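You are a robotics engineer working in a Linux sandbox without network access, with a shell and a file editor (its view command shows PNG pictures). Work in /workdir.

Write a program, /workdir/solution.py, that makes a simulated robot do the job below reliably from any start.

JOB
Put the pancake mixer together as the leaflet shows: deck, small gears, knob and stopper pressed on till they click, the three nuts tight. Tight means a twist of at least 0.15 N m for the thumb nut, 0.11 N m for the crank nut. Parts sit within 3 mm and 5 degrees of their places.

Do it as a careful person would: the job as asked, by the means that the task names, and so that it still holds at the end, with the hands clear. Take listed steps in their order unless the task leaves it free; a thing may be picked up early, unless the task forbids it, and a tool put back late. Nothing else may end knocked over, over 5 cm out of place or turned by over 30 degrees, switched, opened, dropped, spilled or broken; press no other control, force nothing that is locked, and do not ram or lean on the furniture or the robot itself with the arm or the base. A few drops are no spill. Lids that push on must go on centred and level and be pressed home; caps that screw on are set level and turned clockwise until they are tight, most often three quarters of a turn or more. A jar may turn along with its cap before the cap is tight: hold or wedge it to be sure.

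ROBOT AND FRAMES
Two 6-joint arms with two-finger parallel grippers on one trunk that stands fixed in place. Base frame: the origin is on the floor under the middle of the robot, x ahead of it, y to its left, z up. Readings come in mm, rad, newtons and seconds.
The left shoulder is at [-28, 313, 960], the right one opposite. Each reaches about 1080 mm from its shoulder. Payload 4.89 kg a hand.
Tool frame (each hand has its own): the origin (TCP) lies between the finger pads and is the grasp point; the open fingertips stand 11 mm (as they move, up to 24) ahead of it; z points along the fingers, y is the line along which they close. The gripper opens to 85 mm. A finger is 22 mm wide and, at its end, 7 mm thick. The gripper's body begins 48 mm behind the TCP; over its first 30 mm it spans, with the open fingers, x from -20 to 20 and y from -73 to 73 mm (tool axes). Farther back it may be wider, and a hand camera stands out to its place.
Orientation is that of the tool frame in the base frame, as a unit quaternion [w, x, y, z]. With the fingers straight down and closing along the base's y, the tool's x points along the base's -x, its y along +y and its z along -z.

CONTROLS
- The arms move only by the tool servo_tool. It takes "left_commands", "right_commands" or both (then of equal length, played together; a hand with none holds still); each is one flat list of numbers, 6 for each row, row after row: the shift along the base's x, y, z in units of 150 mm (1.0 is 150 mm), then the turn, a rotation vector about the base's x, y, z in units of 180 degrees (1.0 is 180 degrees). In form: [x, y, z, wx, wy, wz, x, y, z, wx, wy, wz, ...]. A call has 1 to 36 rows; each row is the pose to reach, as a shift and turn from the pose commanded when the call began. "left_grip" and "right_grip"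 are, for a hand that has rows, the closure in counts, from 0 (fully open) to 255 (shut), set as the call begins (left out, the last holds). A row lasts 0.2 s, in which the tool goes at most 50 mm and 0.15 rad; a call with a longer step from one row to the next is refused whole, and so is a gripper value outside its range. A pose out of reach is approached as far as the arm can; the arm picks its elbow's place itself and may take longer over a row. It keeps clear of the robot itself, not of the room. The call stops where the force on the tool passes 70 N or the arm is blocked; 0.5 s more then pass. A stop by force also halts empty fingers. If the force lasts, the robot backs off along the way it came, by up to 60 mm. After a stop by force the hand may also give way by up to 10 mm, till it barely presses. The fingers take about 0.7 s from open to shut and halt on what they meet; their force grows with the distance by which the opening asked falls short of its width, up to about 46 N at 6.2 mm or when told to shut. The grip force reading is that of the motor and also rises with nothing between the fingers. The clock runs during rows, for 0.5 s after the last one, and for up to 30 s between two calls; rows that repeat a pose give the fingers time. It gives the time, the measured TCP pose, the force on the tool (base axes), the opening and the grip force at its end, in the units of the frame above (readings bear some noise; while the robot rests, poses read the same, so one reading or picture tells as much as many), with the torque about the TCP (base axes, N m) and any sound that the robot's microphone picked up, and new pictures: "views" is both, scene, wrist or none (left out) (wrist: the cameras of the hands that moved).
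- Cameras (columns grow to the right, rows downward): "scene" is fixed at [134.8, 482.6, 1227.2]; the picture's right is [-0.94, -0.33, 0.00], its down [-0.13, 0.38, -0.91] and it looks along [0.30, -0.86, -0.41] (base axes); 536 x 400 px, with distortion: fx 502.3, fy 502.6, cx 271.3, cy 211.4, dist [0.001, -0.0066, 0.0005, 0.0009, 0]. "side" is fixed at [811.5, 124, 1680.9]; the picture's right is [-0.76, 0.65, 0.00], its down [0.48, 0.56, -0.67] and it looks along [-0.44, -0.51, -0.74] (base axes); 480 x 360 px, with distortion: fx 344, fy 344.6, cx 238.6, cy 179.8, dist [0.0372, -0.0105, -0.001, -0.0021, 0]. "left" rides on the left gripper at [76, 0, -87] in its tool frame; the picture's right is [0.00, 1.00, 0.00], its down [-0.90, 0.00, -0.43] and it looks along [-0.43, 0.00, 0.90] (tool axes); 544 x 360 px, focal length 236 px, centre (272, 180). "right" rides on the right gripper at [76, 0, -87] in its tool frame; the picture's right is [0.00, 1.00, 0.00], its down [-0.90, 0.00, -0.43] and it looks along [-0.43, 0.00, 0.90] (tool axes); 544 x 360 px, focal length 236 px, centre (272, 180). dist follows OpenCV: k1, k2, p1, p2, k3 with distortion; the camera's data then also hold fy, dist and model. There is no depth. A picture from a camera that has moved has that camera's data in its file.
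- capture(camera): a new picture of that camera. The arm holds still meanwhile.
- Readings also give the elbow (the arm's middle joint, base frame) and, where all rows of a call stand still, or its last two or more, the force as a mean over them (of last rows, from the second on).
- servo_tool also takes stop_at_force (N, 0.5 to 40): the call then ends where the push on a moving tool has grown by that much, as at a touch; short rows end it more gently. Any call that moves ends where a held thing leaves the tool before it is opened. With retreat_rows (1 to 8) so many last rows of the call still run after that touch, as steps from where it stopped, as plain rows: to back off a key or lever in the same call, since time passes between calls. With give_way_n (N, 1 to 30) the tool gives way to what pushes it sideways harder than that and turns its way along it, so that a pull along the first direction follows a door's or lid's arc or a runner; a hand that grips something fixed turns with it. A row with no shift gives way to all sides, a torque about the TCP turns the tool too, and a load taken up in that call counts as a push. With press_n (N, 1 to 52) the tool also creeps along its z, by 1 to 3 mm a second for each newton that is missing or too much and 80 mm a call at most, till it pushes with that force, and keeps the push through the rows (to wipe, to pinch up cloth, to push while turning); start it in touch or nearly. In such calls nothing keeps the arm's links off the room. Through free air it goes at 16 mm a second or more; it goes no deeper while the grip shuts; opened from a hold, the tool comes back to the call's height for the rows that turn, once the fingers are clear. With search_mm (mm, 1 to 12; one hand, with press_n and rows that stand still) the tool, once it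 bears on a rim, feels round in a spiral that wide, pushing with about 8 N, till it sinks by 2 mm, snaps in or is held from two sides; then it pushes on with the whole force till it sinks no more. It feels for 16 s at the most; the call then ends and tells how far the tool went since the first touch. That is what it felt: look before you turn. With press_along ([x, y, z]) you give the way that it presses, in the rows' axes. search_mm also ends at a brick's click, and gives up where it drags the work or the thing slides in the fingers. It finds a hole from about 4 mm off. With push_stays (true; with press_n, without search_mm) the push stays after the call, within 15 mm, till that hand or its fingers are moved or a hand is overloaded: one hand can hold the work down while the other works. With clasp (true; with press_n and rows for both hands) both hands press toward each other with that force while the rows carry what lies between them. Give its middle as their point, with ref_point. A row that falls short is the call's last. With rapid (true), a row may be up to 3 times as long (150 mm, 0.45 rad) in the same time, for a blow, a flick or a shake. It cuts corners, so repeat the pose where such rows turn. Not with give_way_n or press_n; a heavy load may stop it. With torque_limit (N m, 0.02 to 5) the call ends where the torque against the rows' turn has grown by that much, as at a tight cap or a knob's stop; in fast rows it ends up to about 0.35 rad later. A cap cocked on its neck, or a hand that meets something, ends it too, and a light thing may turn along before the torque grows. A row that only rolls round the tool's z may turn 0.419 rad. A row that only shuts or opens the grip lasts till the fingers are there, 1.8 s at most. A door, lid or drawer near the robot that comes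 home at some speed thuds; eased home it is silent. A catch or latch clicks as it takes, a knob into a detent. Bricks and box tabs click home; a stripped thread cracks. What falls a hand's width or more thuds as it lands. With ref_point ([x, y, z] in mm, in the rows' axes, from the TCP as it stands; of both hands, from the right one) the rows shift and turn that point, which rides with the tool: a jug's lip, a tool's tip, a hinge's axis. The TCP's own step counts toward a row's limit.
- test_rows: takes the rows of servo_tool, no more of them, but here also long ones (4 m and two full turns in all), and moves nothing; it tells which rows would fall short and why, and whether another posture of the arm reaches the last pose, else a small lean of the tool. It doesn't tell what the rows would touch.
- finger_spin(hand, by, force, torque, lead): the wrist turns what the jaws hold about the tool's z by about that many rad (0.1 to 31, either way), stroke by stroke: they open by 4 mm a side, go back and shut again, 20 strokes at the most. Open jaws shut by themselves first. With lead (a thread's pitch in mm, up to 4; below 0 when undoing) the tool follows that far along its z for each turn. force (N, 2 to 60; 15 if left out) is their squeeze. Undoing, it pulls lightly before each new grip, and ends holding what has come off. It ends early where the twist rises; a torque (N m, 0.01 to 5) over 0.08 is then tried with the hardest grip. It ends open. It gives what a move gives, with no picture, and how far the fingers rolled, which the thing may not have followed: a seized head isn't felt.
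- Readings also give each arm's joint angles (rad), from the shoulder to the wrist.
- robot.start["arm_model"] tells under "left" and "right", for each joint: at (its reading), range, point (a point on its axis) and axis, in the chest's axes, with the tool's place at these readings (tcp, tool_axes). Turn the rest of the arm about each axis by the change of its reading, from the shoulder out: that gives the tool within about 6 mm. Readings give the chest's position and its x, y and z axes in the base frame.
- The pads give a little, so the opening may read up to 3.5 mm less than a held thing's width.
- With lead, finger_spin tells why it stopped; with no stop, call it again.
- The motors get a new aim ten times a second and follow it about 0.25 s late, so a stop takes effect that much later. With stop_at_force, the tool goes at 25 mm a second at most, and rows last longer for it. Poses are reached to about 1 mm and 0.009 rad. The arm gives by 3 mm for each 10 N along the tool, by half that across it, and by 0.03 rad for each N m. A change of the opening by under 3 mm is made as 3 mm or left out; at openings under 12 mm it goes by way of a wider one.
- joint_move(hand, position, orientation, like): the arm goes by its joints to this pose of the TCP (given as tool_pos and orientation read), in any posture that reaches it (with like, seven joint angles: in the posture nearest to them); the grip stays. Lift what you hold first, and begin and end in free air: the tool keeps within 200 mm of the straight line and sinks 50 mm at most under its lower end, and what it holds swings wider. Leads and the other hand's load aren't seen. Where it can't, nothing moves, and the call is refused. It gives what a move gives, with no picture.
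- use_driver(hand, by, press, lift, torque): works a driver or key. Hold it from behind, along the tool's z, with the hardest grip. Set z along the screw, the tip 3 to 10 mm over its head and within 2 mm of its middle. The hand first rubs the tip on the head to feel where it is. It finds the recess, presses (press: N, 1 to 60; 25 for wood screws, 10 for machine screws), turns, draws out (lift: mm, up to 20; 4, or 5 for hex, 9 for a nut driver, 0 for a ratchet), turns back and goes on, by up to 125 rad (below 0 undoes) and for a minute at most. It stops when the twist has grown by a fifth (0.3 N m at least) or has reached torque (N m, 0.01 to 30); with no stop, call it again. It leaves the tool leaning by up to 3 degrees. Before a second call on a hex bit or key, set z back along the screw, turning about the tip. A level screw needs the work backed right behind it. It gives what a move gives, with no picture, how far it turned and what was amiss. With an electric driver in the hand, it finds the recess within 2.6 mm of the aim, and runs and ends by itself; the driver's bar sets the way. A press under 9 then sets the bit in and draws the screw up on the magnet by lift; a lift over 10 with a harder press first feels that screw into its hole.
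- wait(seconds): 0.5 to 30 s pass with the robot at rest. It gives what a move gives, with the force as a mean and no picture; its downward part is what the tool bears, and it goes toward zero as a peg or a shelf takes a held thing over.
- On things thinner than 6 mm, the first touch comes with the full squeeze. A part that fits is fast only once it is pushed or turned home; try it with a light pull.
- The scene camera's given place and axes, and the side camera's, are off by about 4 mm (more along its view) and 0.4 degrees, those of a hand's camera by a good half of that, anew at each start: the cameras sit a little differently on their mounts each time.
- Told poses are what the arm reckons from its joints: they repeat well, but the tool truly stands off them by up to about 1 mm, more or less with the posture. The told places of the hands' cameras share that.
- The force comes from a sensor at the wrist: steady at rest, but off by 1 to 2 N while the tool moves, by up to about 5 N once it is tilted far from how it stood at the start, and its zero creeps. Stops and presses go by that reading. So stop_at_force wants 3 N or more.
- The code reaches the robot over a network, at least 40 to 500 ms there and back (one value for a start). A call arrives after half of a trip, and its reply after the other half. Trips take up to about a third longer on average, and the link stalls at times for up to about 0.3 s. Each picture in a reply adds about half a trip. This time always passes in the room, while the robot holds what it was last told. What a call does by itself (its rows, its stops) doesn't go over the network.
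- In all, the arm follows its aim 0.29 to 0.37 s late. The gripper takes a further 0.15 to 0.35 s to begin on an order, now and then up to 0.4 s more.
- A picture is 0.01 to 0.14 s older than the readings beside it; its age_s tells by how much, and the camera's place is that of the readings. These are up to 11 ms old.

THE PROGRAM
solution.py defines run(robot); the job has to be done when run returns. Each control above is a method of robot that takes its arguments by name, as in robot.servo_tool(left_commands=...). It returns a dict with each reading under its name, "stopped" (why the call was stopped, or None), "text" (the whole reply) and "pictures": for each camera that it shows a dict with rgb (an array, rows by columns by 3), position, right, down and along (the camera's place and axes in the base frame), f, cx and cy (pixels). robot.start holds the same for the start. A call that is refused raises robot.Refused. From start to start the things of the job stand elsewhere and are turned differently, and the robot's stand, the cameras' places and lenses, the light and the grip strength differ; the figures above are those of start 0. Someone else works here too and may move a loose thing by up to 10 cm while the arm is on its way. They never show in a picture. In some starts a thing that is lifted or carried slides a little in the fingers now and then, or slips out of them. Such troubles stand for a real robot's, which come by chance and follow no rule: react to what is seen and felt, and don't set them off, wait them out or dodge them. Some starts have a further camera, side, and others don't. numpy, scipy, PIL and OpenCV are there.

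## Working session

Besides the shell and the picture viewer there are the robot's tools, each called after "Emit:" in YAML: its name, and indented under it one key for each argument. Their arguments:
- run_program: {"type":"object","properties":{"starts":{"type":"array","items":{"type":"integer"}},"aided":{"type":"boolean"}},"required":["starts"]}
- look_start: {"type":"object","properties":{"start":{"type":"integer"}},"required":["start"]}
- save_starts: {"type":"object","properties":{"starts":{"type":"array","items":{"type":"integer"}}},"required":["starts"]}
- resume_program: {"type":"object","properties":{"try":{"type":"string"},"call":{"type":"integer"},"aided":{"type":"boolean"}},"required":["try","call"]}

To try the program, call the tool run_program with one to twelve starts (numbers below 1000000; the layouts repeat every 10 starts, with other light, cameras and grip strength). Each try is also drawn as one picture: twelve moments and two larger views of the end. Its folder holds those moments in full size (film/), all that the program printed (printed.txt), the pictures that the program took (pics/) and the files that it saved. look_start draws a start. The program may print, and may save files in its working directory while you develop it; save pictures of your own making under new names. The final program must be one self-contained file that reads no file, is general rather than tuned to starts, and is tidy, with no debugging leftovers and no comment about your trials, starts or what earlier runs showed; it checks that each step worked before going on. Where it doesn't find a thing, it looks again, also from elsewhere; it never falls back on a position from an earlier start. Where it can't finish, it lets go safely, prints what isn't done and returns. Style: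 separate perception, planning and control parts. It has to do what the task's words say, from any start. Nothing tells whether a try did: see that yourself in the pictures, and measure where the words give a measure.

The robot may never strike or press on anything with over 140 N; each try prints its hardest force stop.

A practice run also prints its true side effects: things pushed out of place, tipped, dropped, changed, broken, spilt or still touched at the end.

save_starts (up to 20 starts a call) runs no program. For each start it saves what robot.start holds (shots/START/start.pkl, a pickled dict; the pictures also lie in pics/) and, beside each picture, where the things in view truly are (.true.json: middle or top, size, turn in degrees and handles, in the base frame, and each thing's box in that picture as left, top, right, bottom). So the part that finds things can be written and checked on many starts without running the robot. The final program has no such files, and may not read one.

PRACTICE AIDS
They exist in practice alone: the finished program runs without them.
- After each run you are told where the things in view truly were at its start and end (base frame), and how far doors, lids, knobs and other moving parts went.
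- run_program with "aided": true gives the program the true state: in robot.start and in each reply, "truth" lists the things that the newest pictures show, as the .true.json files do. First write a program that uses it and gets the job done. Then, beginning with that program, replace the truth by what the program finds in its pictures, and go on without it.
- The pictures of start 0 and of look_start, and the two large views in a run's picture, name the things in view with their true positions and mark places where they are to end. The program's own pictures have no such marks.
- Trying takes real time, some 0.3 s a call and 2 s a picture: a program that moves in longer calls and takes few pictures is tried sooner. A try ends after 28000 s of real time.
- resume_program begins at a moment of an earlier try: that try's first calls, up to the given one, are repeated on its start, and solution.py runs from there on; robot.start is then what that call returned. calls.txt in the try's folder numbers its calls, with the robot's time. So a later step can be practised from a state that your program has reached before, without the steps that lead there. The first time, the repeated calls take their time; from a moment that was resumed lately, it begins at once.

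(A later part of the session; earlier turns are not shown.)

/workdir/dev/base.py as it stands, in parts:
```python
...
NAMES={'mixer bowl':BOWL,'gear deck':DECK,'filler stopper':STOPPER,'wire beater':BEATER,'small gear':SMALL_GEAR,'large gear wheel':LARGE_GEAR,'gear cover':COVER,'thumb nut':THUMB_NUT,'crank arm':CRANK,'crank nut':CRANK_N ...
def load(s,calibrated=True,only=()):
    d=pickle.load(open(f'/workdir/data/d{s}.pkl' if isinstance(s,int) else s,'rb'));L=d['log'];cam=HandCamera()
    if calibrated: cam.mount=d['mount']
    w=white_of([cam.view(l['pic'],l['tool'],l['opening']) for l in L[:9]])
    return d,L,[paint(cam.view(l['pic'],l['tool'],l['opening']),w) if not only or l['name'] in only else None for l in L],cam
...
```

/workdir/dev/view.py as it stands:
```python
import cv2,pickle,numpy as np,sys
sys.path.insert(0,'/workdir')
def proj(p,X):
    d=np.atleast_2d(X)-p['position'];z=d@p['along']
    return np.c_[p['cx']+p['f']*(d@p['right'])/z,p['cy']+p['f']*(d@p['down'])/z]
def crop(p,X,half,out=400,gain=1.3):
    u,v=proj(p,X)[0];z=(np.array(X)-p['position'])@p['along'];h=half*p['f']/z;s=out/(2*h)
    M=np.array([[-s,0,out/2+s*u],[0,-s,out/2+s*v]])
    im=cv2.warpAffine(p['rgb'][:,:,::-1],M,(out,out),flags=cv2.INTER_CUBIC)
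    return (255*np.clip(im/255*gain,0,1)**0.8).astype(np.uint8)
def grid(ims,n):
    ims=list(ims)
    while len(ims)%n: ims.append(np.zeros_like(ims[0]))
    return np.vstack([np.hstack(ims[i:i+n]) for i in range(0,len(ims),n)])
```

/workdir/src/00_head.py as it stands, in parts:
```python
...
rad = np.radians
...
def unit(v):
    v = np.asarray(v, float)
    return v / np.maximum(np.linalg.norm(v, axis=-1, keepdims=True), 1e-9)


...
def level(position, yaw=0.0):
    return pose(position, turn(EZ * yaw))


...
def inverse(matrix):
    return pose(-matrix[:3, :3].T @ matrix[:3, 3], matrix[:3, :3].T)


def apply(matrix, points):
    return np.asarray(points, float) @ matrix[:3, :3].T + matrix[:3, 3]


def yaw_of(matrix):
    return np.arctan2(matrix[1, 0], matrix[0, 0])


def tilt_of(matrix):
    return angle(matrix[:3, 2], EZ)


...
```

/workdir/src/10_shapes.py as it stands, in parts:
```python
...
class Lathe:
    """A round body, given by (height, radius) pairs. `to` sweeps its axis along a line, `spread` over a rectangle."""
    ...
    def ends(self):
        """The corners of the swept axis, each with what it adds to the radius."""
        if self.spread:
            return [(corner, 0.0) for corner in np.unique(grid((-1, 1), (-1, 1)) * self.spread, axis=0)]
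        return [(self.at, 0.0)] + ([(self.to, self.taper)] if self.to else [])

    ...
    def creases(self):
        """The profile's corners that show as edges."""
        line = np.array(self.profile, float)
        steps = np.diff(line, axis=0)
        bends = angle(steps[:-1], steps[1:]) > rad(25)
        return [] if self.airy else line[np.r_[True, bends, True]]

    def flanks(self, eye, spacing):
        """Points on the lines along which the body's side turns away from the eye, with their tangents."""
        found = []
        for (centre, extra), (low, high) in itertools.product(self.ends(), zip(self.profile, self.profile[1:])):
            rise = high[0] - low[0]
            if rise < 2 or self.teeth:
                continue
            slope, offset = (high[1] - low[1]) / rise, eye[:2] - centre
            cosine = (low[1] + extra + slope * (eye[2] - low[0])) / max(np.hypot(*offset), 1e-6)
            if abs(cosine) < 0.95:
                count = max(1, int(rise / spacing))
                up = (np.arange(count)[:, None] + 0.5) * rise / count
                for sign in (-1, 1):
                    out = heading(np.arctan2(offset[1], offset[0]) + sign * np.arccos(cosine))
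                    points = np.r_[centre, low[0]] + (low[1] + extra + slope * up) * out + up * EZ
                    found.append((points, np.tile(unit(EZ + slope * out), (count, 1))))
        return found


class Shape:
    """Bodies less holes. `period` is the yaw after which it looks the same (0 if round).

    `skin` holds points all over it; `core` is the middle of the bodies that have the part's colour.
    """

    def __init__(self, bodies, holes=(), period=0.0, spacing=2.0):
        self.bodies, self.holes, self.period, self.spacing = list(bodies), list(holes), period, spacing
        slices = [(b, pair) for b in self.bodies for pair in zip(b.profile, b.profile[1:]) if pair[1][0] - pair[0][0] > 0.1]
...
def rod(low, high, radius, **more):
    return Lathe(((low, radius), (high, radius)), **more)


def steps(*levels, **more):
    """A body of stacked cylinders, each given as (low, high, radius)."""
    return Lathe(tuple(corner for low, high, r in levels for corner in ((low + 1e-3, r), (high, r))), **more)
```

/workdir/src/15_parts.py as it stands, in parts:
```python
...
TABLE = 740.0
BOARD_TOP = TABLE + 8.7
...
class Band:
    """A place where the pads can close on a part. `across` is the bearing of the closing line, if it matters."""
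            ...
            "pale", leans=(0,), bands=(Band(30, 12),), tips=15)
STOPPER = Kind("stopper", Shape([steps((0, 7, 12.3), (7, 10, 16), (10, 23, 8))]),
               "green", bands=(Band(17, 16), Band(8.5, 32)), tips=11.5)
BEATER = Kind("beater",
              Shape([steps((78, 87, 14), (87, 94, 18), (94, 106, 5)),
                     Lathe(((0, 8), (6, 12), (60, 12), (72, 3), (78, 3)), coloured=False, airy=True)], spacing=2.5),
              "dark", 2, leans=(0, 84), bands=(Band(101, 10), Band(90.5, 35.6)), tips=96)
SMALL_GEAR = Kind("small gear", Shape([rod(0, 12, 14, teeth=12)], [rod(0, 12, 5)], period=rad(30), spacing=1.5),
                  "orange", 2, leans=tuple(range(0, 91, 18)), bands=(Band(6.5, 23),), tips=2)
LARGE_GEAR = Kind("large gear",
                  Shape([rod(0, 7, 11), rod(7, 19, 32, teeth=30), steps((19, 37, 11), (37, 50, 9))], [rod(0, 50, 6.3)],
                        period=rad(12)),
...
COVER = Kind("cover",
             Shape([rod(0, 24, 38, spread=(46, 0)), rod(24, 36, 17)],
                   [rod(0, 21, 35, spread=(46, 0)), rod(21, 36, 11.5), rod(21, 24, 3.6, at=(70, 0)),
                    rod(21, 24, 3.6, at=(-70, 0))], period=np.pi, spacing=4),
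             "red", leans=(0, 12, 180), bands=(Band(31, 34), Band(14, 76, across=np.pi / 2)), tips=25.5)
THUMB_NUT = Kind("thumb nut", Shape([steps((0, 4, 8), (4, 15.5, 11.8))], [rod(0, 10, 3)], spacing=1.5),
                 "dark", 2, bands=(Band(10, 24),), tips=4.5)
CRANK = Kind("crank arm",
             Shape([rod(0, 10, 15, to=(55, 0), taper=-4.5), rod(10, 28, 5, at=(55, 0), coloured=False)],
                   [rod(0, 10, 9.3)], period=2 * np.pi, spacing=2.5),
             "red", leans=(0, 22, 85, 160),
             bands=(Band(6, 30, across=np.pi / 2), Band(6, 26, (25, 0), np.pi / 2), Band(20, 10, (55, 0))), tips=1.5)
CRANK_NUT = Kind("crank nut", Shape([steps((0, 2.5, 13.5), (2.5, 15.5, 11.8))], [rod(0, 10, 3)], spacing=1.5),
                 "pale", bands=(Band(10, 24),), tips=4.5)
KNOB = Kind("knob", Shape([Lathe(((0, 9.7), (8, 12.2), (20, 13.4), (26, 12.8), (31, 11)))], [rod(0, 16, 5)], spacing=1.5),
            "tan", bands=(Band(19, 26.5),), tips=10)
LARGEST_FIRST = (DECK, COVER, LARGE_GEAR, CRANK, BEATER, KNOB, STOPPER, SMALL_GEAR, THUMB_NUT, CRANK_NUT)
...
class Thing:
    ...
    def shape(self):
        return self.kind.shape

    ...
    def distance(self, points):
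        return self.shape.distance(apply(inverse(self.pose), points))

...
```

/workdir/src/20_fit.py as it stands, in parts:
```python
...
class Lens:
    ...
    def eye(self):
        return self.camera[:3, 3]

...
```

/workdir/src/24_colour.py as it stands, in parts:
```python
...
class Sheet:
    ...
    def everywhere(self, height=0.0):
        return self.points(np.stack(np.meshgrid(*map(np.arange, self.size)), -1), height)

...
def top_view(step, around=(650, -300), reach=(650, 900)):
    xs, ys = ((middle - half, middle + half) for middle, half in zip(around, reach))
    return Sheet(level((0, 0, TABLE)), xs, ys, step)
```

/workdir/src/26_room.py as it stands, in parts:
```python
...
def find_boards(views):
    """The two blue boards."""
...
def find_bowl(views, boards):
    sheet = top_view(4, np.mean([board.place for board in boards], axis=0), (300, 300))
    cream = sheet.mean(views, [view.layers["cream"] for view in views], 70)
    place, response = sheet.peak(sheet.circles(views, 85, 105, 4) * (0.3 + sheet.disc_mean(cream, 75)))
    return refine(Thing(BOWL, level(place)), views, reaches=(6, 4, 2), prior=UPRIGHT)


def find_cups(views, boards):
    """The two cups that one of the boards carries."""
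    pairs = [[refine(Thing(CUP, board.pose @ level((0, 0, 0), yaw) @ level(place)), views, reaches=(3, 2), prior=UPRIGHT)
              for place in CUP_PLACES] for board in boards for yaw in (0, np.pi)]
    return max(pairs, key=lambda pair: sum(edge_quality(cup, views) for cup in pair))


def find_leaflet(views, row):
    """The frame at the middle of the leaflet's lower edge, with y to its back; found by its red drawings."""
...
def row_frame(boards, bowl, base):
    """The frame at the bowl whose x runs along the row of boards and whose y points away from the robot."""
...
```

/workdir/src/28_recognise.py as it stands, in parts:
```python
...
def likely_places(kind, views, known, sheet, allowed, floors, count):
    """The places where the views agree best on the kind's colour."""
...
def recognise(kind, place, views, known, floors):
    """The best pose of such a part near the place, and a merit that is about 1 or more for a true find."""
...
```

View /workdir/tmp/a.png

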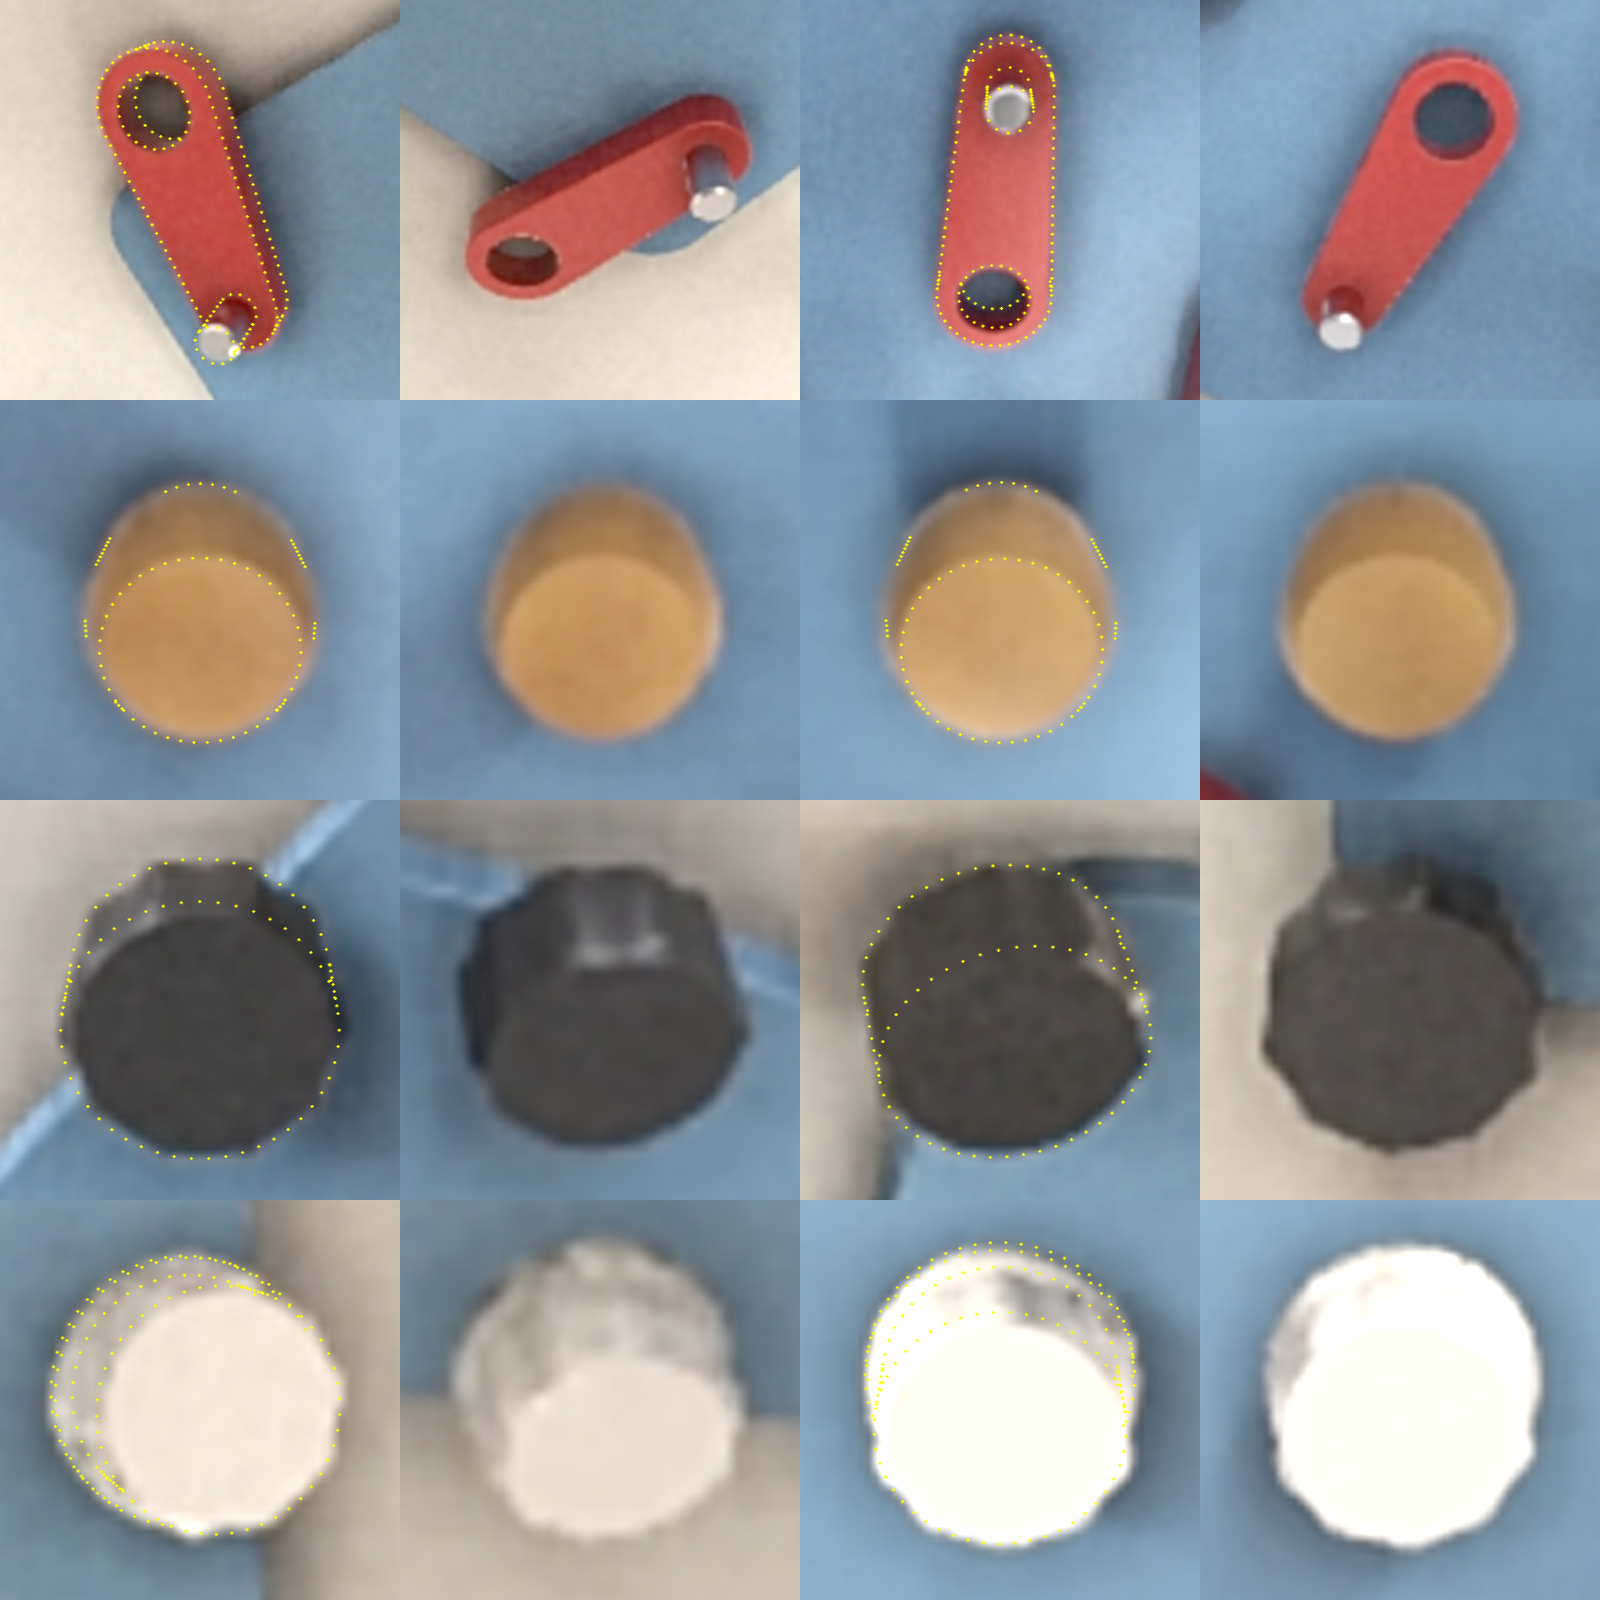

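```bash
cd /workdir; python3 - <<'E'
p='/workdir/src/10_shapes.py';s=open(p).read()
a=s.index('    def flanks');b=s.index('class Shape')
s=s[:a]+'''    def flanks(self, eye, spacing):
        """Points on the lines along which the body's side turns away from the eye, with their tangents."""
        found = []
        for (centre, extra), sign in itertools.product([] if self.teeth else self.ends(), (-1, 1)):
            offset, line = eye[:2] - centre, []
            for (low, below), (high, above) in zip(self.profile, self.profile[1:]):
                slope = (above - below) / (high - low)
                cosine = (below + extra + slope * (eye[2] - low)) / max(np.hypot(*offset), 1e-6)
                bearing = np.arctan2(offset[1], offset[0]) + sign * np.arccos(np.clip(cosine, -1, 1))
                is_side = high - low > 1
                line += [(low, below, bearing, is_side and abs(cosine) < 0.95), (high, above, bearing, is_side)]
            for index, (a, b) in enumerate(zip(line, line[1:])):
                if a[3] and (index % 2 == 0 or line[index + 2][3] and (a[0], a[1]) not in map(tuple, self.creases())):
                    count = int(np.hypot(b[0] - a[0], a[1] * (b[2] - a[2])) / spacing + 0.5)
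                    height, radius, bearing = np.linspace(a[:3], b[:3], 2 * count + 1).T
                    points = np.c_[centre + (radius + extra)[:, None] * np.c_[np.cos(bearing), np.sin(bearing)], height]
                    found.append((points[1::2], unit(points[2::2] - points[:-1:2])))
        return found


'''+s[b:]
open(p,'w').write(s)
p='/workdir/src/15_parts.py';s=open(p).read()
s=s.replace("Shape([steps((0, 4, 8), (4, 15.5, 11.8))], [rod(0, 10, 3)], spacing=1.5),\n                 \"dark\"","Shape([rod(0, 4, 8), Lathe(((4, 11.8), (13.7, 11.8), (16, 11)))], [rod(0, 10, 3)], spacing=1.5),\n                 \"dark\"")
s=s.replace("Shape([steps((0, 2.5, 13.5), (2.5, 15.5, 11.8))], [rod(0, 10, 3)], spacing=1.5)","Shape([Lathe(((0, 13.3), (3, 13.3), (4.5, 12), (13.7, 11.9), (16, 11.1)))], [rod(0, 10, 3)], spacing=1.5)")
s=s.replace("rod(0, 10, 15, to=(55, 0), taper=-4.5), rod(10, 28, 5, at=(55, 0)","rod(0, 12, 15, to=(55, 0), taper=-4.5), rod(12, 28, 4.9, at=(55, 0)").replace("[rod(0, 10, 9.3)]","[rod(0, 12, 9.3)]").replace("Band(20, 10, (55, 0))","Band(21, 10, (55, 0))")
s=s.replace("((0, 9.7), (8, 12.2), (20, 13.4), (26, 12.8), (31, 11))","((0, 9.9), (8, 12.3), (20, 13.5), (25, 12.8), (30, 11.1))")
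open(p,'w').write(s)
E
cd dev; export OMP_NUM_THREADS=1; python3 t11.py stopper beater gear cover > ../tmp/o2 & python3 t11.py nut knob arm > ../tmp/o1; wait; cat ../tmp/o1 ../tmp/o2
```

```text
crank arm 7 [0.67 0.64 0.56 0.64 0.64 0.64 0.68]
    0.0 rim 0.0 15.0 dr -0.23 dz 0.43 n 663 w 0.66
    0.0 rim 12.0 15.0 dr 0.01 dz -0.15 n 1679 w 0.81
    0.0 side 0.0 12.0 dr -0.05  n 231 w 0.80
    1.0 rim 28.0 4.9 dr 0.00 dz -0.60 n 252 w 0.69
    1.0 side 12.0 28.0 dr -0.12  n 252 w 0.67
    2.0 rim 0.0 9.3 dr 0.08 dz 0.78 n 217 w 0.61
    2.0 rim 12.0 9.3 dr -0.01 dz 0.15 n 483 w 0.87
knob 6 [0.75 0.62 0.7  0.64 0.74 0.73]
    0.0 rim 0.0 9.9 dr 0.25 dz 0.77 n 162 w 0.82
    0.0 rim 8.0 12.3 dr 0.10 dz -0.04 n 242 w 0.84
    0.0 rim 20.0 13.5 dr -0.08 dz 0.29 n 172 w 0.85
    0.0 rim 25.0 12.8 dr 0.04 dz -0.42 n 144 w 0.81
    0.0 rim 30.0 11.1 dr -0.01 dz -0.37 n 828 w 0.77
    0.0 side 0.0 8.0 dr 0.08  n 80 w 0.85
    0.0 side 8.0 20.0 dr 0.03  n 288 w 0.84
    0.0 side 20.0 25.0 dr 0.10  n 108 w 0.76
    0.0 side 25.0 30.0 dr -0.19  n 108 w 0.84
thumb nut 18 [0.68 0.6  0.57 0.64 0.54 0.6  0.59 0.65 0.63 0.62 0.54 0.62 0.61 0.59 0.63 0.62 0.62 0.64]
    0.0 rim 0.0 8.0 dr 0.49 dz -0.36 n 34 w 0.41
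    1.0 rim 4.0 11.8 dr 0.04 dz -0.02 n 1377 w 0.72
    1.0 rim 13.7 11.8 dr 0.13 dz -0.16 n 636 w 0.74
    1.0 rim 16.0 11.0 dr 0.10 dz -0.14 n 2484 w 0.72
    1.0 side 4.0 13.7 dr 0.19  n 648 w 0.70
    1.0 side 13.7 16.0 dr 0.11  n 216 w 0.83
crank nut 4 [0.51 0.51 0.47 0.61]
    0.0 rim 0.0 13.3 dr 0.10 dz 1.26 n 353 w 0.67
    0.0 rim 3.0 13.3 dr 0.24 dz -0.03 n 414 w 0.71
    0.0 rim 4.5 12.0 dr 0.52 dz 0.77 n 317 w 0.40
    0.0 rim 13.7 11.9 dr 0.16 dz 0.46 n 144 w 0.70
    0.0 rim 16.0 11.1 dr 0.16 dz 0.21 n 552 w 0.69
    0.0 side 0.0 3.0 dr 0.05  n 48 w 0.71
    0.0 side 4.5 13.7 dr 0.54  n 144 w 0.38
    0.0 side 13.7 16.0 dr 0.31  n 44 w 0.69
cover 9 [0.66 0.64 0.67 0.64 0.62 0.71 0.73 0.63 0.63]
    0.0 rim 0.0 38.0 dr -0.06 dz 0.02 n 974 w 0.84
    0.0 rim 24.0 38.0 dr -0.10 dz 0.66 n 3185 w 0.77
    0.0 side 0.0 24.0 dr 0.07  n 331 w 0.79
    1.0 rim 36.0 17.0 dr 0.02 dz 0.36 n 702 w 0.71
    1.0 side 24.0 36.0 dr -0.07  n 162 w 0.72
    2.0 rim 0.0 35.0 dr 0.24 dz 0.20 n 29 w 0.40
    2.0 rim 21.0 35.0 dr -0.01 dz 1.16 n 576 w 0.58
    3.0 rim 36.0 11.5 dr -0.15 dz 0.61 n 486 w 0.86
    4.0 rim 24.0 3.6 dr -0.17 dz 0.83 n 324 w 0.76
    5.0 rim 24.0 3.6 dr -0.15 dz 0.92 n 324 w 0.77
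large gear 6 [0.59 0.6  0.57 0.49 0.54 0.68]
    1.0 rim 7.0 32.0 dr -0.13 dz 1.13 n 812 w 0.53
    1.0 rim 19.0 32.0 dr 0.16 dz 0.78 n 3134 w 0.73
    2.0 rim 19.0 11.0 dr -0.00 dz 0.93 n 321 w 0.71
    2.0 rim 37.0 9.0 dr -0.08 dz 0.29 n 272 w 0.67
    2.0 rim 37.0 11.0 dr -0.27 dz 0.36 n 413 w 0.56
    2.0 rim 50.0 9.0 dr -0.15 dz -0.34 n 504 w 0.52
    2.0 side 19.0 37.0 dr -0.07  n 324 w 0.73
    2.0 side 37.0 50.0 dr -0.01  n 216 w 0.84
    3.0 rim 50.0 6.3 dr -0.15 dz 0.22 n 342 w 0.87
beater 14 [0.57 0.48 0.54 0.47 0.45 0.53 0.45 0.49 0.57 0.54 0.5  0.46 0.58 0.6 ]
    0.0 rim 78.0 14.0 dr -0.22 dz 1.36 n 178 w 0.39
    0.0 rim 87.0 18.0 dr -0.37 dz -0.34 n 931 w 0.72
    0.0 rim 94.0 5.0 dr -0.37 dz 1.18 n 300 w 0.46
    0.0 rim 94.0 18.0 dr 0.14 dz 0.58 n 1890 w 0.66
    0.0 rim 106.0 5.0 dr 0.03 dz -0.27 n 504 w 0.67
    0.0 side 87.0 94.0 dr -0.27  n 252 w 0.83
    0.0 side 94.0 106.0 dr -0.18  n 420 w 0.65
    1.0 rim 6.0 12.0 dr -0.32 dz 0.00 n 574 w 0.40
    1.0 rim 60.0 12.0 dr -0.41 dz -0.28 n 56 w 0.48
    1.0 side 6.0 60.0 dr 0.00  n 1602 w 0.62
stopper 8 [0.7  0.68 0.56 0.65 0.66 0.61 0.6  0.65]
    0.0 rim 0.0 12.3 dr -0.30 dz 0.33 n 93 w 0.47
    0.0 rim 7.0 16.0 dr -0.03 dz 0.68 n 622 w 0.75
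    0.0 rim 10.0 8.0 dr -0.04 dz 0.79 n 327 w 0.59
    0.0 rim 10.0 16.0 dr 0.04 dz -0.38 n 1134 w 0.81
    0.0 rim 23.0 8.0 dr -0.01 dz -0.31 n 600 w 0.67
    0.0 side 7.0 10.0 dr -0.06  n 48 w 0.93
    0.0 side 10.0 23.0 dr -0.07  n 288 w 0.78
small gear 12 [0.64 0.71 0.67 0.69 0.64 0.56 0.63 0.62 0.66 0.76 0.56 0.74]
    0.0 rim 0.0 14.0 dr -0.19 dz 0.32 n 1156 w 0.67
    0.0 rim 12.0 14.0 dr 0.18 dz 0.37 n 3492 w 0.81
    1.0 rim 0.0 5.0 dr 0.19 dz 0.46 n 221 w 0.59
    1.0 rim 12.0 5.0 dr -0.05 dz 0.49 n 720 w 0.84
```

```bash
cd /workdir; python3 - <<'E'
p='/workdir/src/15_parts.py';s=open(p).read()
s=s.replace("rod(0, 24, 38, spread=(46, 0)), rod(24, 36, 17)","rod(0, 24.7, 38, spread=(46, 0)), rod(24.7, 36.4, 17)").replace("rod(0, 21, 35, spread=(46, 0)), rod(21, 36, 11.5), rod(21, 24, 3.6, at=(70, 0))","rod(0, 22, 35, spread=(46, 0)), rod(22, 36.4, 11.4), rod(22, 24.7, 3.5, at=(70, 0))").replace("rod(21, 24, 3.6, at=(-70, 0))","rod(22, 24.7, 3.5, at=(-70, 0))")
s=s.replace("rod(0, 7, 11), rod(7, 19, 32, teeth=30), steps((19, 37, 11), (37, 50, 9))], [rod(0, 50, 6.3)]","rod(0, 8, 11), rod(8, 19.8, 32, teeth=30), steps((19.8, 37.3, 11), (37.3, 50, 9))], [rod(0, 50, 6.2)]")
s=s.replace("(87, 94, 18), (94, 106, 5)","(87, 94.5, 17.9), (94.5, 106, 5)").replace("tips=96)","tips=96.5)")
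s=s.replace("((0, 13.3), (3, 13.3), (4.5, 12), (13.7, 11.9), (16, 11.1))","((0, 13.4), (3, 13.4), (4.5, 12.2), (13.7, 12.1), (16, 11.2))").replace("(30, 11.1)","(29.7, 11.1)").replace("Lathe(((4, 11.8), (13.7, 11.8), (16, 11)))","Lathe(((4, 11.9), (13.7, 11.9), (16, 11.1)))")
s=s.replace("steps((0, 7, 12.3), (7, 10, 16), (10, 23, 8))","steps((0, 7.4, 12.2), (7.4, 10, 16), (10, 23, 8))").replace("Shape([rod(0, 12, 14, teeth=12)], [rod(0, 12, 5)]","Shape([rod(0, 12.3, 14, teeth=12)], [rod(0, 12.3, 5)]")
open(p,'w').write(s)
E
cat > dev/t9.py <<'E'
from base import *
ims=[]
for s in map(int,sys.argv[1:]):
    d,L,vs,cam=load(s,True,('survey','deck','board'));bv=[v for v in vs if v];t0=time.time();sv=vs[:9]
    boards=find_boards(sv);bowl=find_bowl(sv,boards);row=row_frame(boards,bowl,np.array([60,-420,960]));lf=find_leaflet(sv,row)
    u=[u for u in d['things'] if u['name']=='leaflet'][0];F=level([*u['centre'][:2],740],rad(u['yaw']))@level([0,-97,0]);E=inverse(F)@lf
    known=boards+[bowl]+find_cups(bv,boards);print('==',s,'leaf',E[:2,3].round(),np.degrees(yaw_of(E)).round())
    sheet=top_view(3,bowl.place,(560,660));P=sheet.everywhere();q=apply(inverse(lf),P)
    allowed=(np.min([b.distance(P) for b in boards],0)<140)&~((np.abs(q[...,0])<215)&(q[...,1]>-5));out=[]
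    for kind in LARGEST_FIRST:
        for n in range(kind.count):
            t0=time.time();pl=likely_places(kind,bv,known,sheet,allowed,(745,),3)
            res=[recognise(kind,p,bv,known,(TABLE,BOARD_TOP)) for p in pl]
            if not res or max(r[1] for r in res)<-9: print(kind.name,'NONE',pl);continue
            t,m=max(res,key=lambda r:r[1]);known.append(t);mid=apply(t.pose,t.shape.middle)
            u=min([u for u in d['things'] if NAMES.get(u['name']) is kind],key=lambda u:np.linalg.norm(mid-u['centre']))
            e=mid-u['centre'];bad=np.linalg.norm(e)>5 or abs(np.degrees(tilt_of(t.pose))-u['tilt'])>20
            false=[r[1] for r in res if r[0] and min(np.linalg.norm(apply(r[0].pose,t.shape.middle)-a['centre']) for a in d['things'] if NAMES.get(a['name']) is kind)>15]
            out.append('%s %.2f%s'%(kind.name[:7],m,'/%.2f'%max(false) if false and max(false)>.2 else ''))
            if bad: print('%-11s'%kind.name,e.round(0),'tilt %.0f/%d'%(np.degrees(tilt_of(t.pose)),u['tilt']),np.array([r[1] for r in res]),np.round(pl).tolist(),'%.1fs'%(time.time()-t0))
    print('  ',', '.join(out))
E
cd dev; export OMP_NUM_THREADS=1; time (python3 t9.py 0 2 4 6 8 > ../tmp/o1 2>&1 & python3 t9.py 1 3 5 7 9 > ../tmp/o2 2>&1; wait); cat ../tmp/o1 ../tmp/o2
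```

```text
== 0 leaf [-1. -2.] -1.0
crank nut   [140. 188.  -4.] tilt 124/0 [0.53 0.58 0.51] [[601.0, -330.0, 753.0], [598.0, -402.0, 753.0], [601.0, -309.0, 753.0]] 6.5s
   deck 1.09, cover 1.33, large g 1.22, crank a 1.17, beater 1.13/0.29, beater 1.07/0.46, knob 1.22/0.38, stopper 1.31, small g 1.08, small g 1.03, thumb n 1.08/0.44, thumb n 1.07/0.54, crank n 0.58/0.58
== 2 leaf [ 5. -4.] -3.0
beater      [16. -1. -1.] tilt 86/87 [0.7  0.5  0.52] [[556.0, -988.0, 760.0], [280.0, -316.0, 760.0], [277.0, -586.0, 837.0]] 1.5s
beater      [-275.  365.   37.] tilt 0/87 [0.5  0.52 0.16] [[280.0, -316.0, 760.0], [277.0, -586.0, 837.0], [274.0, -667.0, 760.0]] 1.4s
thumb nut   [-191.  409.   -6.] tilt 26/0 [0.45 0.2  0.35] [[283.0, -319.0, 753.0], [277.0, -667.0, 753.0], [280.0, -181.0, 753.0]] 4.1s
crank nut   [172. 381.  -7.] tilt 178/0 [0.41 0.52 0.42] [[715.0, -367.0, 753.0], [718.0, -337.0, 753.0], [712.0, -388.0, 753.0]] 6.4s
   deck 1.24, cover 1.26/0.36, large g 0.79, crank a 1.05, beater 0.70/0.70, beater 0.52/0.52, knob 1.06, stopper 1.17, small g 0.88, small g 0.85, thumb n 0.94/0.45, thumb n 0.45/0.45, crank n 0.52/0.52
== 4 leaf [-6.  2.] -4.0
thumb nut   [-226.   -5.   -0.] tilt 0/0 [0.32 0.41 0.09] [[335.0, -699.0, 753.0], [335.0, -681.0, 753.0], [332.0, -621.0, 753.0]] 5.6s
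thumb nut   [-233.  324.    2.] tilt 45/49 [0.15 0.09 0.43] [[332.0, -657.0, 753.0], [332.0, -621.0, 753.0], [326.0, -255.0, 753.0]] 4.2s
crank nut   [263. 400.  -3.] tilt 159/30 [0.49 0.45 0.51] [[728.0, -339.0, 753.0], [731.0, -363.0, 753.0], [752.0, -486.0, 753.0]] 6.0s
   deck 0.91, cover 1.29, large g 1.16, crank a 1.13, beater 1.04/0.31, beater 1.02/0.31, knob 1.01, stopper 1.17, small g 0.98, small g 0.91, thumb n 0.41/0.41, thumb n 0.43/0.43, crank n 0.51/0.51
== 6 leaf [16. -1.] 1.0
beater      [-267.  360.  -38.] tilt 78/0 [0.31 0.43 0.27] [[235.0, -247.0, 760.0], [229.0, -613.0, 760.0], [235.0, -184.0, 760.0]] 1.2s
thumb nut   [-289.  202.    0.] tilt 37/0 [0.4  0.33 0.36] [[232.0, -637.0, 753.0], [238.0, -250.0, 753.0], [232.0, -688.0, 753.0]] 3.8s
   deck 1.28, cover 1.26, large g 1.12, crank a 1.19, beater 0.99/0.43, beater 0.43/0.43, knob 1.13, stopper 1.22, small g 0.87, small g 0.63, thumb n 0.84/0.40, thumb n 0.40/0.40, crank n 0.68/0.51
== 8 leaf [-4. -1.] -5.0
beater      [-325.  444.  -31.] tilt 1/0 [-0.11 -0.25 -0.32] [[281.0, -251.0, 760.0], [263.0, -662.0, 837.0], [299.0, -338.0, 837.0]] 1.2s
small gear  [-0.  0.  0.] tilt 0/180 [0.98] [[335.0, -143.0, 751.0]] 3.9s
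   deck 1.18, cover 1.25, large g 1.08, crank a 0.99, beater 0.88, beater -0.11, knob 1.08, stopper 0.94, small g 1.08, small g 0.98, thumb n 0.91/0.23, thumb n 0.91/0.49, crank n 0.90/0.53
== 1 leaf [ 5. -2.] -4.0
thumb nut   [-145.   26.   -8.] tilt 46/0 [0.49 0.48 0.44] [[236.0, -662.0, 753.0], [188.0, -743.0, 753.0], [197.0, -128.0, 753.0]] 3.4s
thumb nut   [-197.  -60.   -0.] tilt 0/0 [0.48 0.44 0.39] [[188.0, -743.0, 753.0], [197.0, -128.0, 753.0], [230.0, -323.0, 753.0]] 2.7s
crank nut   [ 61. 479.  -5.] tilt 168/30 [0.62 0.49 0.49] [[638.0, -383.0, 753.0], [638.0, -416.0, 753.0], [638.0, -437.0, 753.0]] 6.7s
   deck 1.13, cover 1.34/0.65, large g 1.09, crank a 1.28, beater 1.03/0.47, beater 0.94/0.47, knob 1.10/0.39, stopper 1.29, small g 1.09, small g 0.99, thumb n 0.49/0.49, thumb n 0.48/0.48, crank n 0.62/0.62
== 3 leaf [-5. -1.] -3.0
   deck 0.95/0.21, cover 1.04, large g 1.14, crank a 1.13, beater 0.94, beater 0.92/0.37, knob 0.94/0.37, stopper 1.30, small g 1.02, small g 0.99, thumb n 1.11/0.45, thumb n 1.02/0.45, crank n 1.28/0.56
== 5 leaf [ 3. -2.] -6.0
large gear  [ 6.  1. -4.] tilt 0/21 [ 0.78 -0.33 -1.61] [[520.0, -309.0, 770.0], [556.0, -96.0, 770.0], [526.0, -177.0, 770.0]] 8.3s
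crank nut   [303. 555.  -1.] tilt 143/30 [0.47 0.37 0.46] [[835.0, -357.0, 753.0], [844.0, -315.0, 753.0], [823.0, -435.0, 753.0]] 5.9s
   deck 0.90, cover 1.26, large g 0.78, crank a 1.15, beater 0.89/0.39, beater 0.81/0.39, knob 1.09, stopper 1.02, small g 0.91, small g 0.83, thumb n 0.96/0.40, thumb n 0.88/0.40, crank n 0.47/0.47
== 7 leaf [-0. -2.] -2.0
thumb nut   [-196.  223.   -3.] tilt 42/0 [0.48 0.5  0.5 ] [[239.0, -192.0, 753.0], [239.0, -660.0, 753.0], [239.0, -210.0, 753.0]] 3.5s
crank nut   [1. 2. 2.] tilt 13/35 [0.79 0.52 0.46] [[338.0, -912.0, 753.0], [617.0, -408.0, 753.0], [614.0, -387.0, 753.0]] 6.3s
   deck 1.19, cover 1.33, large g 1.18, crank a 1.23, beater 1.11/0.48, beater 1.03/0.48, knob 1.09/0.21, stopper 1.16, small g 1.10, small g 1.00, thumb n 1.11/0.50, thumb n 0.50/0.50, crank n 0.79/0.52
Traceback (most recent call last):
  File "/workdir/dev/t9.py", line 6, in <module>
    u=[u for u in d['things'] if u['name']=='leaflet'][0];F=level([*u['centre'][:2],740],rad(u['yaw']))@level([0,-97,0]);E=inverse(F)@lf
      ~~~~~~~~~~~~~~~~~~~~~~~~~~~~~~~~~~~~~~~~~~~~~~~~^^^
IndexError: list index out of range
real	4m53.673s
user	8m30.491s
sys	0m1.638s
```

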